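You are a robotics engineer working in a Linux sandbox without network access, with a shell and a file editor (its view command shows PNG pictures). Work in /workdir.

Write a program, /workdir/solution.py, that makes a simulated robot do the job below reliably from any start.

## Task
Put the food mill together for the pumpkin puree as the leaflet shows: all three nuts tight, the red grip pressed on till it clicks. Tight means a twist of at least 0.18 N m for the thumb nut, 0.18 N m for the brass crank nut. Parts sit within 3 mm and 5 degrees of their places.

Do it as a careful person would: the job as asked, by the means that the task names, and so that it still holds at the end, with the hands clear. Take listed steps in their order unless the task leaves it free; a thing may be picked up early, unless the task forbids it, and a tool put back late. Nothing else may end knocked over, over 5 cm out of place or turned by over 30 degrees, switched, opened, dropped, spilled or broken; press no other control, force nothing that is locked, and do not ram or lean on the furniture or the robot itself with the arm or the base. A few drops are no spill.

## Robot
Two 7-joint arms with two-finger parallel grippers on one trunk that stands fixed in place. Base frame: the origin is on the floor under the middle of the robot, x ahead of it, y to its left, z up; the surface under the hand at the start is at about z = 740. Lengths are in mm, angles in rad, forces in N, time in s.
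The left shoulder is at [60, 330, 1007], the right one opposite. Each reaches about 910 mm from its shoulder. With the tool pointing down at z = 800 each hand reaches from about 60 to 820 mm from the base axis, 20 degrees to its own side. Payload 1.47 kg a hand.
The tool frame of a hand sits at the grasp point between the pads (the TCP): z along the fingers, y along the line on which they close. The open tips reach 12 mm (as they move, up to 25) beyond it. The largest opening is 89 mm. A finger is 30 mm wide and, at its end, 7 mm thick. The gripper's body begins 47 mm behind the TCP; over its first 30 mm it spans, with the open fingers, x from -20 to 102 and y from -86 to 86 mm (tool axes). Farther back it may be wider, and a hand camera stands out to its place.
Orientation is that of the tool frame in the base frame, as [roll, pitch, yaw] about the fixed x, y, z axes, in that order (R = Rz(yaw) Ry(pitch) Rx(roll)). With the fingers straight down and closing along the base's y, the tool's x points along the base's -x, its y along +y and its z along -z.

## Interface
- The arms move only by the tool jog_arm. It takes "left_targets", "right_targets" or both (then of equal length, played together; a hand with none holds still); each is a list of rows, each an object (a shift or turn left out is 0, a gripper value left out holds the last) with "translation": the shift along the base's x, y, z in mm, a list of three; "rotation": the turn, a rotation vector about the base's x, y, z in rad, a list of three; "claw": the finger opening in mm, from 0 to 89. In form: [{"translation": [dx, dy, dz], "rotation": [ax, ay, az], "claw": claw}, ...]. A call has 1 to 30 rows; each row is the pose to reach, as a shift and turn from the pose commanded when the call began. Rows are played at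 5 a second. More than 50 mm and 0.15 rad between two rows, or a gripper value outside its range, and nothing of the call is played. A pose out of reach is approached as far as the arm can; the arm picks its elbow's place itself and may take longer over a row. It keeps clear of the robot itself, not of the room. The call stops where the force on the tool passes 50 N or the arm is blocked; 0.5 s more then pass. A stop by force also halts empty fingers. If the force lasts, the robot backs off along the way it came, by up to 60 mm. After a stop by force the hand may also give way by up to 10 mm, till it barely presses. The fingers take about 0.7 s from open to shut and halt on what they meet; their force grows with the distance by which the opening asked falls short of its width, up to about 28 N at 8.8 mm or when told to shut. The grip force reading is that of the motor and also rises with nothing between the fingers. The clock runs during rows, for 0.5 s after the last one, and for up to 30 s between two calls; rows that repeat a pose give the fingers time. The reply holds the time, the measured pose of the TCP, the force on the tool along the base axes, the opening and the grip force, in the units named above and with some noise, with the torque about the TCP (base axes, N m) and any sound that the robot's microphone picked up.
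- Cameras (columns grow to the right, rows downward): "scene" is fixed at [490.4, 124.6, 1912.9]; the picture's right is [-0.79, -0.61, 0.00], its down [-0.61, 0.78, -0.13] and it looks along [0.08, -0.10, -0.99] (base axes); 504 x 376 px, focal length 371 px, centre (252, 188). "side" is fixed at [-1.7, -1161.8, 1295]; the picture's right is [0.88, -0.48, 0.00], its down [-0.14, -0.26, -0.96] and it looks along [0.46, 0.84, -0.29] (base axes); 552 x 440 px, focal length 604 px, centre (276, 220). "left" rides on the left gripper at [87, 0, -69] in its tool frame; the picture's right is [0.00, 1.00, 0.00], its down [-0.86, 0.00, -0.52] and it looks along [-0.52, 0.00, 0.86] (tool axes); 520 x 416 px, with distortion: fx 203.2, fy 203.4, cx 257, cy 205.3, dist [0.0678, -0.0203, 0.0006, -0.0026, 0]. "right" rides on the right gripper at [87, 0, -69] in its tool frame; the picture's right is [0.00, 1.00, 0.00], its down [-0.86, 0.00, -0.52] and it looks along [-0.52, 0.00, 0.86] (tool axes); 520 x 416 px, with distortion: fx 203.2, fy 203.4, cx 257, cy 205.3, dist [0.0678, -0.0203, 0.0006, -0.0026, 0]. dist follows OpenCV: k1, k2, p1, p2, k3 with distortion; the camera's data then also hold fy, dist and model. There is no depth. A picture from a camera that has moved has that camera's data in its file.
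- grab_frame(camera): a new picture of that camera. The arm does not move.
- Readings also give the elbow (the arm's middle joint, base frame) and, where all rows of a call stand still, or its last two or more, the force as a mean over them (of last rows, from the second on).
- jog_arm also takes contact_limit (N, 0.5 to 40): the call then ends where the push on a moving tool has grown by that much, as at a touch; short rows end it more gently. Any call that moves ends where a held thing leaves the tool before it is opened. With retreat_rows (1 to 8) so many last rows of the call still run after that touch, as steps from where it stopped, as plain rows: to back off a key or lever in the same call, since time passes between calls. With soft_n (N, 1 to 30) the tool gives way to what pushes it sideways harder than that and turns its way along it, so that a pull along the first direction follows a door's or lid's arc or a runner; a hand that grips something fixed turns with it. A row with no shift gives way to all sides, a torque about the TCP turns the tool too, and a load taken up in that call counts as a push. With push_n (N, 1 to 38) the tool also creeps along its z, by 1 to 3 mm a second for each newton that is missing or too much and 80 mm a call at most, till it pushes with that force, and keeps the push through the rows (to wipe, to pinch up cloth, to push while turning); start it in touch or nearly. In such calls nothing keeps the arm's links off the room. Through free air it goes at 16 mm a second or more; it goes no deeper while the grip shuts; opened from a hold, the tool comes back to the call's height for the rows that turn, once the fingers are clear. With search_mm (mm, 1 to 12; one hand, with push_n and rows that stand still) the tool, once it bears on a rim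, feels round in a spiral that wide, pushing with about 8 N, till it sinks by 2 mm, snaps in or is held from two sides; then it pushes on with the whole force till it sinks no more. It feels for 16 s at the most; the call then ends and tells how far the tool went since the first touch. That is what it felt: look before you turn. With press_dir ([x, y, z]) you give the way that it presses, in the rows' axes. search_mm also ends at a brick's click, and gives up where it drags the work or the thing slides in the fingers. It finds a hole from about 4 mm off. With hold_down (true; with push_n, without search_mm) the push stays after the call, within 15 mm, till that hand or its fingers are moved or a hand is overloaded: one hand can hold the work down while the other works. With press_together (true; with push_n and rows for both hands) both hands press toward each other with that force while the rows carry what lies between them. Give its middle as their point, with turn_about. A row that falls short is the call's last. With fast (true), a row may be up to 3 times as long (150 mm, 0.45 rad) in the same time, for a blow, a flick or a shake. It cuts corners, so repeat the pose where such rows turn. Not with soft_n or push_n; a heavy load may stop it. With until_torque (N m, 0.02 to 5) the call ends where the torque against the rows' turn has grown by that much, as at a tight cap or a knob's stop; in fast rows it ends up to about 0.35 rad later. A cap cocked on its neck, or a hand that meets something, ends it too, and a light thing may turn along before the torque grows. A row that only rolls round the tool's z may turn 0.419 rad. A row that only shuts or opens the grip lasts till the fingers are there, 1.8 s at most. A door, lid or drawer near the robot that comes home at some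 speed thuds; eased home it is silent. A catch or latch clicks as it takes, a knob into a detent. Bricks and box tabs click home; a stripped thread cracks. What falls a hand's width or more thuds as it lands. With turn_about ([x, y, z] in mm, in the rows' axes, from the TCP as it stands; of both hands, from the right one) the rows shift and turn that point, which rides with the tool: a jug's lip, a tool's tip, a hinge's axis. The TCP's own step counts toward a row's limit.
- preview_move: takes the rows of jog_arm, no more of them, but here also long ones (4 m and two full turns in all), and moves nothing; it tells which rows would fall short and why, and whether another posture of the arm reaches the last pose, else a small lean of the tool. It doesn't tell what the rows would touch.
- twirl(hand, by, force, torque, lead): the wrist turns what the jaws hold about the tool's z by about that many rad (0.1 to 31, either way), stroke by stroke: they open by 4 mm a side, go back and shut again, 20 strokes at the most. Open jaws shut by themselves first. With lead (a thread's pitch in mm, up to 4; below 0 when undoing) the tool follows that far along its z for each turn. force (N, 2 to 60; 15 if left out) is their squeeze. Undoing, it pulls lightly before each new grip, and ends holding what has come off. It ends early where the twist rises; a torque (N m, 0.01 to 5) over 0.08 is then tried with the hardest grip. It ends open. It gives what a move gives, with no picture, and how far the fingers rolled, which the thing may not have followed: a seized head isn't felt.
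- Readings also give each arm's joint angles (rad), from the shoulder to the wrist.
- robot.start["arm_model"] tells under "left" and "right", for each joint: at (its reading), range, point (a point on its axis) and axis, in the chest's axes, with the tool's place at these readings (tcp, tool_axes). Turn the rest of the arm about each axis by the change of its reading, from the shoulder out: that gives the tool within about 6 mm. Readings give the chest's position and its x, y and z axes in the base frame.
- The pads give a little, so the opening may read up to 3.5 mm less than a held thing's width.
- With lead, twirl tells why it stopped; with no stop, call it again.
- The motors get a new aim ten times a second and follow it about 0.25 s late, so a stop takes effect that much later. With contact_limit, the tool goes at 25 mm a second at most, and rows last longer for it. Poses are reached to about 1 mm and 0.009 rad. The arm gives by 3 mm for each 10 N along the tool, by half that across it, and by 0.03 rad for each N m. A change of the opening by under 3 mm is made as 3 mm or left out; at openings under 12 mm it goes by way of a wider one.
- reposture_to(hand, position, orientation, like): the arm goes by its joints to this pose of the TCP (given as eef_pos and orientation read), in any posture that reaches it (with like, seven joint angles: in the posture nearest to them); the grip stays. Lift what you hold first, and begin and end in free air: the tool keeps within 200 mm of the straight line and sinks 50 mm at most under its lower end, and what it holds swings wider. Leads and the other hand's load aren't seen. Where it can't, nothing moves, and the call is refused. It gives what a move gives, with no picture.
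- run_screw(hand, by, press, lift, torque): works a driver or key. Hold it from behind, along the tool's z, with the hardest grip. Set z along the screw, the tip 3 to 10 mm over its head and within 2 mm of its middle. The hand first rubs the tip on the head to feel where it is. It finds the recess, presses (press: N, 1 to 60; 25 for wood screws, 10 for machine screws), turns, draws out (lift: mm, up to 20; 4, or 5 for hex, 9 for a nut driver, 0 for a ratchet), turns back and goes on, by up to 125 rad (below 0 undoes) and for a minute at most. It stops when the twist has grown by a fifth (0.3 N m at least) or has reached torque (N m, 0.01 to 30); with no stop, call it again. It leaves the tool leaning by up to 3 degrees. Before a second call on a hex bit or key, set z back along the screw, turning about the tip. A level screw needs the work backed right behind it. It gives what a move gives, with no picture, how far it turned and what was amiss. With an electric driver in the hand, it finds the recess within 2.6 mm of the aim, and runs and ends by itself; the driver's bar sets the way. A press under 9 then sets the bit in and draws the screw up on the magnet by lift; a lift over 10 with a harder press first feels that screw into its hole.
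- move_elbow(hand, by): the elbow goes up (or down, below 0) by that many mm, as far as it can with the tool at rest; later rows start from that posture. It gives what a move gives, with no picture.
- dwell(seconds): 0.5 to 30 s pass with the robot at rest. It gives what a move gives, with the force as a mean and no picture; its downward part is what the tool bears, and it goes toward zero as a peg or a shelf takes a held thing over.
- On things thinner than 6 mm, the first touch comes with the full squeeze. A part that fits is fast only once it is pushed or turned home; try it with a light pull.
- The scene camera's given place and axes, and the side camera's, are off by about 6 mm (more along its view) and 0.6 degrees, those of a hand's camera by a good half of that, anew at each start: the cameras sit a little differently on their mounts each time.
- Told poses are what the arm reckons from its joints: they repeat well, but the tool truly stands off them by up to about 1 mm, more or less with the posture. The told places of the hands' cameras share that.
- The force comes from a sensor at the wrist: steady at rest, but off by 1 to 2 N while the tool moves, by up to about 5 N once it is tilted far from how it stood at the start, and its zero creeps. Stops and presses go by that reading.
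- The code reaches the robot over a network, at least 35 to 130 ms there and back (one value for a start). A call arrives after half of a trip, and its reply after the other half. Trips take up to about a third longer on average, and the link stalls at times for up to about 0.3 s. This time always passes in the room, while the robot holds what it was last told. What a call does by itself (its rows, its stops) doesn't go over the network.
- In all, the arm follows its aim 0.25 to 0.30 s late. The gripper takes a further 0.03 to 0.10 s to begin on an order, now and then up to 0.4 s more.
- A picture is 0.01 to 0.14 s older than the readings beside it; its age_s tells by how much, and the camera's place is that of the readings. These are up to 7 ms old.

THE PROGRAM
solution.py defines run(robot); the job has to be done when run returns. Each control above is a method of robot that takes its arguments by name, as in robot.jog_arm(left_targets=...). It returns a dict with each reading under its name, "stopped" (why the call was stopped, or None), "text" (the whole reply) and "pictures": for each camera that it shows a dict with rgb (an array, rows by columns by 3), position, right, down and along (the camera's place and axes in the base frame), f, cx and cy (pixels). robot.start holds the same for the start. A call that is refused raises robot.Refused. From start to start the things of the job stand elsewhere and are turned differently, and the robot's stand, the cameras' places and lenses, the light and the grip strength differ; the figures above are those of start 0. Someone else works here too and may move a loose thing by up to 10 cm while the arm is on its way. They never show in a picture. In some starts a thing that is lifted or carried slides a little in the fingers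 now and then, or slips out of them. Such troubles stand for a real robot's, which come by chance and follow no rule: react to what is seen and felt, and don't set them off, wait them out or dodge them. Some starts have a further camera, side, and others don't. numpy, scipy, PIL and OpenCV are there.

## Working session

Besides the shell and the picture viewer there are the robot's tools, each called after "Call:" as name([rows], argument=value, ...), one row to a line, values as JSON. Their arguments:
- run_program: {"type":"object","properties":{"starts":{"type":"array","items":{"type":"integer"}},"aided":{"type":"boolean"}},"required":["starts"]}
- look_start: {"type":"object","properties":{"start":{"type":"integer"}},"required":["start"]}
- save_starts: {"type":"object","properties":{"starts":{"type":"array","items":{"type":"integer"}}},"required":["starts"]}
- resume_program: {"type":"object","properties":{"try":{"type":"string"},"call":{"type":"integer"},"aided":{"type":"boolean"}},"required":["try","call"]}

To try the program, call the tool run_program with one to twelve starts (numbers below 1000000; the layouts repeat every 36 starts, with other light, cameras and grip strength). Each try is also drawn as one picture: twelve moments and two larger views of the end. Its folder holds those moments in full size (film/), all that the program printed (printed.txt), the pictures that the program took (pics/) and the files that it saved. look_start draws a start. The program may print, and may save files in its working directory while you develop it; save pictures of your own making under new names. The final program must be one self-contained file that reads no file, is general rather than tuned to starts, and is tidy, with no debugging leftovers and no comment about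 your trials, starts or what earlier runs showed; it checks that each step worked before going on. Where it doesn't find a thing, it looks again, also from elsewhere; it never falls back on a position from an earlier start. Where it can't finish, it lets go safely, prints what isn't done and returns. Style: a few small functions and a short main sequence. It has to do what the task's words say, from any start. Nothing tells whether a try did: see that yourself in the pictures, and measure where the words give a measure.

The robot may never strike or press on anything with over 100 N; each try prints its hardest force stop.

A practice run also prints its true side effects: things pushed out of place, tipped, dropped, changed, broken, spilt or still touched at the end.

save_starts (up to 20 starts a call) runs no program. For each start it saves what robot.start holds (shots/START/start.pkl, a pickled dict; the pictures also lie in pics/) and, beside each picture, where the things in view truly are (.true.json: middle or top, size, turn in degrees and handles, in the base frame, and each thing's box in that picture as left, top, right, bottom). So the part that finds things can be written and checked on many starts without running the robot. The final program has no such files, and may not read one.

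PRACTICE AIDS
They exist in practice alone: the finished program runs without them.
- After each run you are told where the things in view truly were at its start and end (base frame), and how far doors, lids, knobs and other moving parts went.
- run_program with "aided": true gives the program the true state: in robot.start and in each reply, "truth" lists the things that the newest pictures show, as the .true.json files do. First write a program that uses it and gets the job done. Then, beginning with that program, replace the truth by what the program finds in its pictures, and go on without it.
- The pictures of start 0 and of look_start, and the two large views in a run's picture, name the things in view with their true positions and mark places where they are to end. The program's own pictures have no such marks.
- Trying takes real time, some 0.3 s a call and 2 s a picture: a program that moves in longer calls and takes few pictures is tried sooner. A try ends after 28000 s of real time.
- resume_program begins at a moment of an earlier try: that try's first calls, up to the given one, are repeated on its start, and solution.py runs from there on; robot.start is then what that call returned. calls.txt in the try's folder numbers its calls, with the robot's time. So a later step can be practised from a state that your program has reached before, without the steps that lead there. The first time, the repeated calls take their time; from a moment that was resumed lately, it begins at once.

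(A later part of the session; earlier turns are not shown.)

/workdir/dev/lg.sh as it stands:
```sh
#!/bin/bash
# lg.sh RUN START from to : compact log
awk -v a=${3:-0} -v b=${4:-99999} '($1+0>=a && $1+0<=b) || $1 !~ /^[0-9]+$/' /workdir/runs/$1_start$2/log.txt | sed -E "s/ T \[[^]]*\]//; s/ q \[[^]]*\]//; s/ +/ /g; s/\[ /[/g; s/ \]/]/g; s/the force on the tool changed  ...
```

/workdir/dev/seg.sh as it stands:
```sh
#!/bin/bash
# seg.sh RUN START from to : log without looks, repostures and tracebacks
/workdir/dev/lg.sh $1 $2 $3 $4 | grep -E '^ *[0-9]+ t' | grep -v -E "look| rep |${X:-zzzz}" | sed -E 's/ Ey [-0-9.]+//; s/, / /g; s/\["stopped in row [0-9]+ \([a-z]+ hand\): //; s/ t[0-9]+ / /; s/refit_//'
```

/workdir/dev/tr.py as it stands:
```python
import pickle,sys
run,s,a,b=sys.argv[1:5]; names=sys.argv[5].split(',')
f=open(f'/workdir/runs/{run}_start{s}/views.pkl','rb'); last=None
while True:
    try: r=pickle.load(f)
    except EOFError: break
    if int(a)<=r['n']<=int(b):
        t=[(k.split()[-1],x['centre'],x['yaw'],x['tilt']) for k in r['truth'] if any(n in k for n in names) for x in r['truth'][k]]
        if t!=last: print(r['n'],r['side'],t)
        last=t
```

View /workdir/v/a.png

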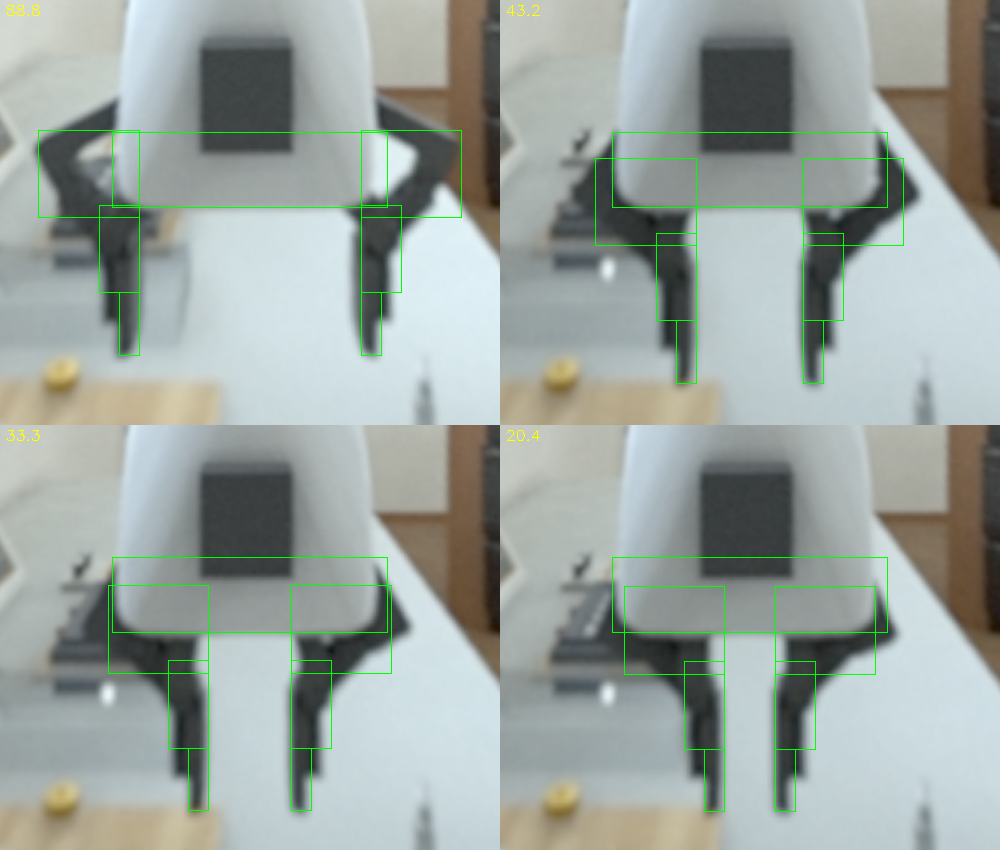

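```bash
cd /workdir; W=165 dev/seg.sh 030 47 425 480 | grep -v -E "= mill" | cut -c1-165 | head -60; python dev/tr.py 030 47 430 750 'mill crank' 2>&1 | cut -c1-100 | uniq -f1 | head -40
```

```text
 425 = part True m0.39/307 paddle [628.6 -65.2 829.3] y-89.3 t1.1 ERR [1.6 1.8 -0.7] (y-90 t0)
 425 > locate crank
 426 . r 2 [610.5 -108.1 968.8] [-179.9 -25.6 0.2] F [0.2 -0.3 -0.6] g 88.5 
 429 . l 2 [665.8 290.6 942.8] [179.9 -25.7 -0.1] F [-0.7 -0.7 -0.3] g 88.5 
 432 = find 0.66 crank [734.4 210.5 747.9] y-159.6 t1.8 ERR [0.4 -0.5 -4.1] (y-160 t0)
 432 = settle crank [734.4 210.6 752.5] y-159.6 t0.0 ERR [0.4 -0.4 0.5] (y-160 t0)
 432 = plan_carry 1.77 left lean 0>0 yaw 20>91 goal [613.8 -64.3 863.5]
 432 > pick crank
 434 . l 2 [760. 220.7 821.4] [-180. -0.2 20.5] F [-0.2 0.0 -0.8] g 42.3 
 436 . l 17 {cl: 4} [759.9 220.4 768.9] [-179.9 0. 20.] F [-0.5 0.0 0.3] g 42.3 TOUCH
 437 . l 1 [759.6 220.5 770.3] [-179.9 -0.1 20.] F [-0.1 -0.2 -0.6] g 42.3 
 438 . l 2 [759.7 220.6 770.3] [-179.9 -0.1 20.] F [0.0 -0.2 -0.5] g 24.0 
 438 = pick m0.63 gap 24.0 crank [734.1 211.1 752.5] y-159.6 t0.0 ERR [0.1 0.1 0.5] (y-160 t0)
 438 > insert 
 439 . l 4 [760. 220.6 865.6] [180. -0.1 20.] F [-0.3 0.6 -0.5] g 0.0 ['heard: thud' 'stopped in row 4 (left hand): the held thing left the tool; th
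 439 FAILED in insert the crank slipped out of the fingers
 439 FAILED in carry the crank slipped out of the fingers
 440 . l 4 [760.1 220.6 865.6] [-179.9 -0.1 20.] F [-0.3 0.0 -0.8] g 18.0 
 441 . l 2 [760.2 220.8 899.1] [180. -0.1 20.] F [0.1 0.5 -0.6] g 18.0 
 443 . r 4 [310.2 -330.2 1059.3] [179.9 0. -0.1] F [0.1 -0.2 -0.7] g 88.5 
 445 . r 2 [544. -144.6 942.6] [180. -25.8 0.1] F [0.2 -0.1 -0.7] g 88.5 
 448 = part False m0.23/270 crank [613.9 -97.7 876.] y-89.2 t0.0 ERR [-160.1 -409.7 130.] (y-96 t169)
 448 = sits False crank
 452 = part True m0.43/283 paddle [628.6 -66.5 829.6] y-90.3 t0.6 ERR [1.6 0.5 -0.4] (y-90 t0)
 452 > locate crank
 453 . r 2 [543. -144.2 972.2] [180. -25.8 0.1] F [0.3 -0.1 -0.8] g 88.5 
 456 . l 2 [422.7 271.2 999.5] [179.9 -24.8 0.1] F [-0.7 -0.5 -0.2] g 88.8 
 464 . l 2 [503.3 41.8 1015.3] [-180. -26.5 -0.1] F [-0.5 -0.2 -0.1] g 88.8 
 467 . r 2 [422. -272. 999.8] [-179.9 -24.8 -0.1] F [0.4 -0.5 -0.6] g 88.5 
 474 = find 0.35 crank [774.3 316. 756.] y84.5 t16.0 ERR [0.3 4. 10.] (y-96 t169)
 474 = find 0.58 red grip [423.6 217.3 755.6] y-8.8 t80.8 ERR [2.6 2.3 2.6] (y8 t83)
 474 = find 0.56 brass nut [696.2 -310.7 752.5] y2.9 t4.6 ERR [-1.8 2.3 -2.5] (y95 t0)
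 475 . r 2 [503.3 -42. 1015.] [179.8 -26.3 0.3] F [0.4 -0.2 -0.7] g 88.5 
 478 . l 2 [705.5 394.5 943.2] [179.8 -26.1 0.1] F [-0.9 -0.4 -0.2] g 88.8 
430 left [('crank', [734.0, 211.0, 752.0], -160.0, 0)]
446 right [('crank', [774.0, 312.0, 746.0], -96.0, 169)]
490 left [('crank', [615.0, -97.0, 905.0], 90.0, 173)]
492 left [('crank', [614.0, -97.0, 897.0], 89.0, 173)]
514 left [('crank', [613.0, -97.0, 897.0], 90.0, 173)]
516 left [('crank', [613.0, -97.0, 897.0], 89.0, 173)]
542 left [('crank', [610.0, -96.0, 899.0], 89.0, 175)]
544 left [('crank', [612.0, -97.0, 897.0], 89.0, 175)]
551 left [('crank', [775.0, 313.0, 775.0], -97.0, 166)]
560 right [('crank', [775.0, 312.0, 746.0], -96.0, 169)]
609 left [('crank', [623.0, -95.0, 906.0], 107.0, 175)]
611 left [('crank', [623.0, -97.0, 897.0], 106.0, 175)]
618 left [('crank', [777.0, 314.0, 774.0], -96.0, 168)]
627 right [('crank', [777.0, 312.0, 746.0], -96.0, 169)]
680 right [('crank', [779.0, 308.0, 755.0], -119.0, 11)]
```

```bash
cd /workdir; for d in runs/0{0,1,2,3}*_start*; do f=$d/log.txt; [ -f $f ] || continue; n=$(grep -c "> pick" $f); s=$(grep -E "FAILED in (insert|set_down|pick).*slipped" $f | sed -E 's/.*the (.*) slipped.*/\1/' | tr '\n' ','); [ $n -gt 0 ] && echo -n "${d#runs/}:$n:$s "; done | sed 's/_start/./g'; echo; grep -h -E "= refit_load" runs/0{2[3-9],30}_*/log.txt | sed -E 's/.*moved \[ *([^]]*)\] \[ *([^]]*)\] ([a-z ]*) \[.*/\1 \2 \3/' | awk '{m=sqrt($1*$1+$3*$3); if(m>6.5||$5>12||$5<-12) print}' | head -30
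```

```text
015.4:1: 017.0:6: 017.12:6: 017.16:5: 017.23:8:sleeve, 017.28:5: 017.7:4: 018.1:8: 018.12:8: 018.16:11: 018.2:8: 018.23:9:sieve disc,cross bar, 018.27:12:cross bar,brass nut, 018.34:9: 018.35:9: 018.7:10: 018.9:9: 019.38:11:brass nut, 019.71:10:cross bar, 024.37:10:sieve disc, 024.40:11: 024.43:9: 024.45:10: 024.46:5: 024.52:8: 024.63:9: 024.70:10: 025.37:10: 025.40:10: 025.41:11: 025.43:10: 025.44:9: 025.45:10: 025.46:11: 025.52:10: 027.39:13: 027.40:12: 027.41:9: 027.56:5: 027.57:12: 027.60:9: 027.65:13: 029.50:8: 029.51:10: 029.54:9: 029.56:12:sieve disc, 029.57:9: 029.61:11: 029.66:9: 029.68:11: 030.42:11:cross bar, 030.47:10:crank,crank, 030.49:10: 030.50:9: 030.53:9: 030.58:10:cross bar, 030.62:5:sieve disc, 030.68:11: 
-3.2  0.8 -0.8 -0.5 -14.8  -0.5 first thumb nut
-0.4 -1.  -0.2 0.1 -12.7  -1.2 brass nut
3.7 0.2 7.5 0.3 32.2  0.4 brass nut
-1.   0.5 -2.4 0.5 -13.    0.5 brass nut
-4.8 -2.4 16.1 0.2 -16.3  -0.7 red grip
-4.  -0.4  0.  0.1 -12.7   0.2 second thumb nut
5.8  1.4 -3.1 -0.5  0.9  0.5 red grip
4.5 -0.9  7.1 1.  3.3 1.7 paddle
-2.  -0.2 -2.  0.3 -13.5   0.4 first thumb nut
-1.5  0.1  9.  -0.8  6.8 -0.1 first thumb nut
```

```bash
cd /workdir; W=230 dev/lg.sh 030 50 168 186 | grep -v -E "= refit_mill|load match" | cut -c1-200; for r in 018_start27 019_start38; do grep -A30 "brass nut slipped" runs/$r/log.txt | grep -E "find.*brass" | head -1 | sed -E 's/ +/ /g'; done; cat dev/p1.py | head -40
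```

```text
 168 t299 . r 17 {cl: 4} [756.9 -163.3 775.6] [180. -7.8 38.2] F [-0.4, -0.1, 0.5] g 42.5 Ey -273.0 
 169 t301 . r 2 [756.9 -163.4 775.7] [179.8 -8.2 38.2] F [0.0, 0.0, 0.6] g 26.0 Ey -273.1 
 169 t301 = pick m0.68 gap 26.0 first thumb nut [758.9 -162.7 753.6] y-6.7 t0.0 ERR [-1.1 -0.7 -1.4] (y89 t0)
 169 t301 > insert 
 170 t302 . r 3 [757.1 -163.9 865.] [179.8 -8.2 38.2] F [-0.1, -0.2, 0.3] g 26.0 Ey -275.9 
 171 t304 . r rep [712.1 -17.9 931.7] [179.8 -8.4 29.7] F [0.0, -0.4, -0.4] g 26.0 Ey -218.1 
 172 t306 . r 2 [711.9 -16.3 927.8] [179.9 -7.9 29.7] F [-0.2, -0.3, 0.2] g 26.0 Ey -217.1 
 173 t306 look right
 173 t306 = refit_load from [-2.2 0.6 29.5] moved [0.7 -1. -0.2] [-0. 4.5 0.] first thumb nut [713.5 -15.1 906.] y-15.2 t4.2 ERR [-0.5 -1.1 -2.] (y81 t2)
 174 t308 . r 2 [716. -20.8 907.2] [179.5 -3.8 29.8] F [-0.5, 0.1, 0.1] g 26.0 Ey -206.0 
 175 t310 . r 10 {cl: 4} [716.6 -21.1 899.6] [180. -3.7 29.8] F [-0.1, 0.0, 1.2] g 26.0 Ey -209.1 ["stopped in row 8 (right hand): TOUCH
 176 t311 . r 1 [715.4 -21.3 908.9] [180. -3.7 29.8] F [-0.2, -0.2, 0.1] g 26.0 Ey -207.0 
 176 t311 = gauge first thumb nut [715.5 -20.9 888.6] y-15.1 t0.2 ERR [1.5 -6.9 -19.4] (y81 t2)
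 177 t311 look right
 177 t311 = refit_load from [-1.4 -0.3 27.7] moved [1. 0.2 0.2] [0.1 0.3 0.] first thumb nut [716.4 -20.6 888.5] y-15.2 t0.4 ERR [-0.6 0.4 -0.5] (y81 t5)
 178 t314 . r 2 [713.3 -16.3 906.] [179.5 -3.6 30.3] F [-0.2, 0.1, 0.3] g 26.0 Ey -204.9 
 179 t316 . r 11 {cl: 4} [714.5 -16.6 893.6] [179.5 -3.4 30.3] F [-0.2, -0.5, 0.9] g 25.7 Ey -204.9 ["stopped in row 10 (right hand): TOUCH
 179 t316 = lower True above -1.2
 180 t316 look right
 180 t316 = refit_load from [-0.5 -0.2 28.] moved [1.1 -0.1 -0.1] [0.2 5.8 0.] first thumb nut [715.8 -15.9 873.2] y-14.6 t5.7 ERR [-0.2 0.1 0.2] (y82 t0)
 181 t319 . r 4 [713.6 -16.9 893.9] [179.5 -3.4 30.3] F [-0.2, -0.1, 0.4] g 43.7 Ey -205.8 
 181 t319 = insert 
 182 t320 . r 5 [712.8 -16.8 904.6] [179.5 -3.3 30.3] F [-0.1, -0.2, 0.4] g 43.7 Ey -204.0 ['right hand out of reach, approached as far as the arm can: row 2 (row 2: the arm is stretched; short by 12.
 183 t321 . r 2 [711.7 -17.5 908.] [179.5 -3.3 30.3] F [-0.2, -0.2, 0.5] g 43.7 Ey -204.9 ['right hand out of reach, approached as far as the arm can: row 1 (row 1: the arm is stretched; short by 30.0
 183 t321 FAILED in carry the right hand fell short (out of reach)
 184 t322 . l 4 [309.9 330.1 1060.1] [-180. 0.2 0.1] F [0.2, -0.5, 0.2] g 64.5 Ey 329.0 
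 185 t324 . r 4 [710.7 -17.4 908.4] [179.5 -3.3 30.3] F [-0.2, -0.3, 0.5] g 61.7 Ey -205.8 
 186 t325 . r 2 [704.7 -21.4 938.8] [179.5 -3.4 30.3] F [-0.2, -0.6, 0.5] g 61.7 Ey -208.0 
exec(open('/workdir/dev/lib.py').read())
exec(open('/workdir/dev/t6.py').read().split("def prep")[0].split('\n',1)[1])
class R: pass
class NoSweep:
    def clutter(s,p,f): return np.zeros(len(p))
def setup(s,rng):
    r=R(); r.start=pickle.load(open(f'/workdir/shots/{s}/start.pkl','rb')); arms=[Arm(r,'left'),Arm(r,'right')]
    arms[0].other,arms[1].other=arms[::-1]
    T=things(s); BOWL.pose=true_bowl(s); used=[]
    for a in arms: a.wall=BOWL.pose[1,3]+600
    for t in PARTS:
        x=[x for x in T if x['name']==NM[t.name] and x not in used][0]; used.append(x)
        A=turn(z=radians(x['yaw'])) if x['tilt']<3 else turn(z=rng.uniform(0,7))@turn(y=radians(x['tilt']))@turn(z=rng.uniform(0,7))
        M=shift(*x['centre'])@A@shift(*-np.array(CEN.get(t.name,(0,0,7.5))))
        t.pose=shift(z=max(0,740-apply(M,t.points)[:,2].min()))@M
    y0=BOWL.pose[1,3]+25; LEAFLETS[0].pose=shift(BOWL.pose[0,3]+160 if s!=35 else 775,y0); LEAFLETS[1].pose=shift(BOWL.pose[0,3]+168 if s!=35 else 783,y0-625)
    return arms
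def desc(c,part):
    if len(c)<2: return 'NONE'
    q,arm,g,goal=c
    return '%s%.1f(%d>%d)'%(arm.side[0].upper(),q,np.degrees(tilt(part.pose@g@DOWN)),np.degrees(tilt(goal@g@DOWN)))
if __name__=='__main__':
  for s in map(int,sys.argv[1:]):
    arms=setup(s,np.random.default_rng(s)); t0=time.time(); o=[]
    for t in (DISC,PADDLE,SLEEVE,BAR,*THUMB_NUTS,CRANK,BRASS_NUT,GRIP):
        se=SEATS[t]; goals=np.array([se.pose@turn(z=a) for a in se.spins]); d=t.name.split()[-1][:3]+' '
        for k in range(4):
            c=plan_carry(arms,t,t.pose,goals,se.entry+25,NoSweep()); d+=desc(c,t); cost=c[0]; best=None
            if cost>4:
                for stops in stopovers(t,NoSweep()):
                    f=plan_carry(arms,t,t.pose,stops,40,NoSweep()); g=plan_carry(arms,t,stops[0],goals,se.entry+25,NoSweep())
                    if hypot(f[0],g[0])<cost: cost,best=hypot(f[0],g[0]),f
            if cost==np.inf: d+='!!!!!'
            if best is None:
                if len(c)>1: d+='f%.1f'%c[1].fold((c[3]@c[2])[None])[0] if c[1].fold((c[3]@c[2])[None])[0]>0.6 else ''
                break
            d+='/via%d,%d '%(np.degrees(tilt(best[3])),np.degrees(heading(best[3][:3,2])))+desc(best,t)+' '
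            t.pose=best[3]
        t.pose=se.pose
        if 'nut' in t.name:
```

```bash
cd /workdir; wc -l src/*; cat src/10_geometry.py src/20_shapes.py
```

```text
   86 src/10_geometry.py
  204 src/20_shapes.py
  192 src/30_vision.py
  158 src/35_search.py
  291 src/40_arm.py
  184 src/50_plan.py
  201 src/60_look.py
  299 src/70_steps.py
   54 src/80_run.py
  204 src/90_debug.py
 1873 total
"""Assembles the food mill with both arms, guided by the hand cameras and the wrist forces.

Lengths are in mm and angles in rad. A pose is a 4 x 4 matrix. A part's origin lies at its
bottom, with z along its bore; the bowl's x runs along its studs, away from its handle.
"""
import re
from contextlib import suppress
from dataclasses import dataclass
from functools import lru_cache
from itertools import product

import cv2
import numpy as np
from numpy import arctan2, cos, hypot, pi, radians, sin
from numpy.linalg import inv, norm
from scipy.optimize import least_squares
from scipy.spatial.transform import Rotation

TABLE = 740.0
UP = np.array([0.0, 0.0, 1.0])
DOWN = np.diag([1.0, -1.0, -1.0, 1.0])


class Failed(Exception):
    """A step could not be done."""


# ---------------------------------------------------------------- geometry

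def shift(x=0.0, y=0.0, z=0.0):
    pose = np.eye(4)
    pose[:3, 3] = x, y, z
    return pose


def turn(x=0.0, y=0.0, z=0.0):
    pose = np.eye(4)
    pose[:3, :3] = cv2.Rodrigues(np.array([x, y, z], float))[0]
    return pose


def about(point, motion):
    """The motion, or each of a stack, made about this point instead of the origin."""
    return shift(*point) @ motion @ shift(*-np.array(point))


def rotation_vector(pose):
    return Rotation.from_matrix(pose[:3, :3]).as_rotvec()


def apply(pose, points):
    """Moves points by a pose, or by each of a stack of poses."""
    origin = pose[:3, 3] if pose.ndim == 2 else pose[:, None, :3, 3]
    return np.asarray(points) @ pose[..., :3, :3].swapaxes(-1, -2) + origin


def unit(vectors):
    return vectors / (norm(vectors, axis=-1, keepdims=True) + 1e-9)


def heading(vector):
    return arctan2(vector[..., 1], vector[..., 0])


def wrap(angle):
    return (angle + pi) % (2 * pi) - pi


def around(count):
    return np.arange(count) * 2 * pi / count


def spread(low, high, step):
    return np.linspace(low, high, 2 + int(abs(high - low) / step))


def tilt(pose):
    return np.arccos(np.clip(pose[..., 2, 2], -1, 1))


def twist(pose):
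    """The heading of its x once it is set upright by the shortest way."""
    x, z = pose[..., :3, 0], pose[..., :3, 2]
    return heading(x - z * x[..., 2:] / (1 + z[..., 2:] + 1e-9))


# ---------------------------------------------------------------- shapes

def line(*corners):
    """Points along a polyline, each with its direction: rows of six numbers."""
    rows = []
    for a, b in zip(np.array(corners, float), np.array(corners[1:], float)):
        count = int(np.clip(norm(b - a) / 2.5, 1, 12 + norm(b - a) / 12))
        steps = (np.arange(count)[:, None] + 0.5) / count
        rows.append(np.hstack([a + steps * (b - a), np.tile(unit(b - a), (count, 1))]))
    return np.vstack(rows)


def moved(pose, edges):
    return np.hstack([apply(pose, edges[:, :3]), edges[:, 3:] @ pose[:3, :3].T])


class Round:
    """A body of revolution about z (or a hole of that form), with sharp edges at the given rims."""

    def __init__(self, z, r, at=np.eye(4), hole=False, rims=(0, -1)):
        self.z, self.r = np.array(z, float), np.broadcast_to(r, len(z))
        self.at, self.back, self.hole = at, inv(at), hole
        self.rims = np.zeros((0, 6))
        for z, r in zip(self.z[list(rims)], self.r[list(rims)]):
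            a = around(int(12 * np.sqrt(r / 2.5)))
            self.rims = np.r_[self.rims, np.c_[r * cos(a), r * sin(a), z + 0 * a, -sin(a), cos(a), 0 * a]]

    def edges(self, eye):
        rows, eye = [self.rims], apply(self.back, eye)
        for i in range(0 if self.hole else len(self.z) - 1):
            z, r = self.z[i:i + 2], self.r[i:i + 2]
            graze = (r[0] + (r[1] - r[0]) / (z[1] - z[0]) * (eye[2] - z[0])) / (hypot(*eye[:2]) + 1e-9)
            if abs(graze) < 1:
                sides = heading(eye) + np.arccos(graze) * np.array([-1, 1])
                rows += [line(*np.c_[r * cos(a), r * sin(a), z]) for a in sides]
        return moved(self.at, np.vstack(rows))

    def skin(self, step):
        rings = [(z, np.interp(z, self.z, self.r)) for z in spread(self.z[0], self.z[-1], step)]
        rings += [(self.z[-1], r) for r in np.arange(0, self.r[-1], step) if self.r[-1] < 70]
        return apply(self.at, [(r * cos(a), r * sin(a), z) for z, r in rings for a in spread(0, 2 * pi, step / (r + 2))])

    def contains(self, points, margin):
        x, y, z = apply(self.back, points).T
        return ((z > self.z[0] - margin) & (z < self.z[-1] + margin)
                & (x * x + y * y < (np.interp(z, self.z, self.r) + margin) ** 2))


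class Block:
    """A box (or a hole of that form)."""

    def __init__(self, x, y, z, at=np.eye(4), hole=False):
        self.low, self.high = np.sort([x, y, z]).T
        self.at, self.back, self.hole = at, inv(at), hole
        self.corners = apply(at, list(product(x, y, z)))
        self.rims = np.vstack([line(self.corners[i], self.corners[i + step])
                               for step in (1, 2, 4) for i in range(8) if not i & step])

    def edges(self, eye):
        return self.rims

    def skin(self, step):
        points = np.array(list(product(*(spread(*ends, step) for ends in zip(self.low, self.high)))))
        return apply(self.at, points[((points == self.low) | (points == self.high)).any(1)])

    def contains(self, points, margin):
        points = apply(self.back, points)
        x, y, z = np.moveaxis(np.maximum(self.low - points, points - self.high), -1, 0)
        return np.maximum(np.maximum(x, y), z) < margin


class Wire:
    """The edge of a thin sheet."""
    hole = False

    def __init__(self, *corners):
        self.rims = line(*corners)

    def edges(self, eye):
        return self.rims

    def skin(self, step):
        return self.rims[:, :3]

    def contains(self, points, margin):
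        return np.zeros(len(points), bool)


def bore(z, r, x=0):
    return Round(z, r, shift(x), hole=True)


@dataclass(eq=False)
class Thing:
    name: str
    shape: list
    middle: tuple           # a point on its axis, about where its bulk is
    paint: str = None       # a colour that tells it from the rest
    yaws: tuple = (0,)      # the turns about its z that are told apart in a search
    tips: tuple = (0,)      # how far from upright it may come to rest, in degrees
    pose: np.ndarray = None
    mounted: bool = False
    done: bool = False      # mounted, and fastened if it has to be
    riders = ()             # the mounted parts that move with it

    def __post_init__(self):
        self.points = np.vstack([piece.skin(4) for piece in self.shape if not piece.hole])
        self.radius = norm(self.points - self.middle, axis=1).max()
        self.box = Block(*np.c_[self.points.min(0), self.points.max(0)])

    @property
    def place(self):
        return apply(self.pose, self.middle)

    def hides(self, points, eye):
        """Which points it hides from eye, all in its own frame."""
        start = np.maximum(norm(points - self.middle, axis=1) - self.radius, 0)
        steps = start[:, None] + np.r_[0.8, 1.3, 2, 3, 4.5, np.arange(6, min(2 * self.radius, 240), 3)]
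        rays = points[:, None] + unit(eye - points)[:, None] * steps[..., None]
        hit = self.box.contains(rays, 0)
        rays, inside = rays[hit], np.zeros(hit.sum(), bool)
        for piece in self.shape:
            inside = inside & ~piece.contains(rays, 0.2) if piece.hole else inside | piece.contains(rays, -0.2)
        hit[hit] = inside
        return hit.any(1)

    def outline(self, pose, eye):
        """The edges that show from eye when it is at pose, in its own frame."""
        eye = apply(inv(pose), eye)
        edges = np.vstack([piece.edges(eye) for piece in self.shape])
        return edges[~self.hides(edges[:, :3], eye)]


class Carrier(Thing):
    """The bowl or the crank. Its riders hide some of its edges; the bar and the grip add their own."""

    @property
    def riders(self):
        return [part for part in (PARTS if self is BOWL else [GRIP]) if part.mounted]

    def outline(self, pose, eye):
        edges, fixed = super().outline(pose, eye), BAR if self is BOWL else GRIP
        if fixed.mounted:
            at = inv(self.pose) @ fixed.pose
            edges = np.vstack([edges, moved(at, fixed.outline(pose @ at, eye))])
        for part in self.riders:
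            back = inv(part.pose) @ self.pose
            edges = edges[~part.hides(apply(back, edges[:, :3]), apply(back @ inv(pose), eye))]
        return edges


def nut(name, paint):
    return Thing(name, [Round((0, 5), 6, rims=(0,)), Round((5, 15), 12.6), bore((0, 15), 2.8)],
                 (0, 0, 9), paint, tips=(0, 45, 90))


HANDLE = turn(z=radians(145)) @ shift(z=99) @ turn(y=pi / 2)
STUD, PIN, CLIMB = 106, 66, 7.2
BLADE = [(55 * cos(a), 55 * sin(a), 1.6 + CLIMB * a) for a in np.linspace(0, radians(206), 40)]
BOWL = Carrier('bowl', [
    Round((29, 109.2), (65, 95.8), rims=(1,)), bore((33, 109.2), (62, 91.5)),
    Round((28, 33), 52.5, hole=True, rims=(1,)),
    Round((92, 115), 3.5, HANDLE, rims=()), Round((115, 200), 10.5, HANDLE),
    *[Block((91 * s, 118.7 * s), (-15, 15), (110, 113)) for s in (-1, 1)],
    *[Round((113, 131.5), 2.5, shift(STUD * s), rims=(1,)) for s in (-1, 1)],
    *[Round((0, 9), 6, turn(z=a) @ shift(96), rims=(1,)) for a in around(3) - pi / 2],
    *[Round((0, 50), 3.5, turn(z=a) @ shift(97, 0, 7) @ turn(y=-0.5), rims=()) for a in around(3) - pi / 2],
], (0, 0, 80), yaws=around(72))
DISC = Thing('sieve disc', [Round((0, 3.3), 60.5, rims=()), Round((3.3, 21), 9, rims=()),
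                            Wire(*[(55.2 * cos(a), 55.2 * sin(a), 3.4) for a in spread(0, 2 * pi, 0.08)])], (0, 0, 5), 'dotted')
PADDLE = Thing('paddle', [
    Round((0, 29.7), 13.3, rims=(1,)), Round((29.7, 87.5), 5.8), Block((-3.7, 3.7), (-3.7, 3.7), (87.5, 97.8)),
    Round((97.8, 108), 3, rims=(1,)), Wire(BLADE[0] * np.array([0.25, 0.25, 1]), *BLADE, BLADE[-1] * np.array([0.25, 0.25, 1])),
], (0, 0, 25), yaws=around(12), tips=(0, 15))
SLEEVE = Thing('sleeve', [Round((0, 47), 11), bore((0, 47), 6.2)], (0, 0, 23.5), 'white', tips=(0, 90))
BAR = Thing('cross bar', [Block((-119, 119), (-14, 14), (0, 6)), bore((0, 6), 6.3),
                          bore((0, 6), 3.5, -STUD), bore((0, 6), 3.5, STUD)], (0, 0, 3), yaws=around(72) / 2)
CRANK = Carrier('crank', [Block((-12.5, 78.5), (-12, 12), (0, 10)), Round((10, 25), 4, shift(PIN)),
                          Block((-3.85, 3.85), (-3.85, 3.85), (0, 10), hole=True)], (33, 0, 5), 'black', around(48))
GRIP = Thing('red grip', [Round((0, 14, 33, 42), (8.8, 10.7, 13.8, 10.5)), bore((0, 20), 4)], (0, 0, 24), 'red', tips=(0, 82))
THUMB_NUTS = nut('first thumb nut', 'black'), nut('second thumb nut', 'black')
BRASS_NUT = nut('brass nut', 'brass')
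LEAFLETS = [Thing('leaflet', [Block((0, 3), (-210, 210), (0, 306), turn(y=radians(30)))], (0, 0, 0),
                  yaws=radians(np.arange(-12, 13, 1.5))) for _ in range(2)]
PARTS = DISC, PADDLE, BAR, CRANK, GRIP, BRASS_NUT, *THUMB_NUTS, SLEEVE
THINGS = BOWL, *LEAFLETS, *PARTS


def fingertip(gap):
    """How far the fingers reach beyond the tool's origin."""
    return 55 * cos(np.arcsin((gap - 18.4) / 110)) - 30.2


@lru_cache
def hand_shape(gap):
    """Boxes round the two fingers, then round their links, the body, the camera and the wrist."""
    tip, half = fingertip(gap), gap / 2
    return [*[Block((-15, 15), (s * half, s * (half + 8)), (tip - 25, tip)) for s in (-1, 1)],
            *[Block((-15, 15), (s * half, s * (half + 16)), (tip - 60, tip - 25)) for s in (-1, 1)],
            *[Block((-18, 18), (s * half, s * (half + 40)), (tip - 90, tip - 55)) for s in (-1, 1)],
            Block((-20, 20), (-55, 55), (-77, -47)), Block((20, 104), (-18, 18), (-140, -47)),
            Block((-40, 40), (-55, 55), (-150, -77)), Block((-60, 45), (-42, 42), (-290, -100))]
```

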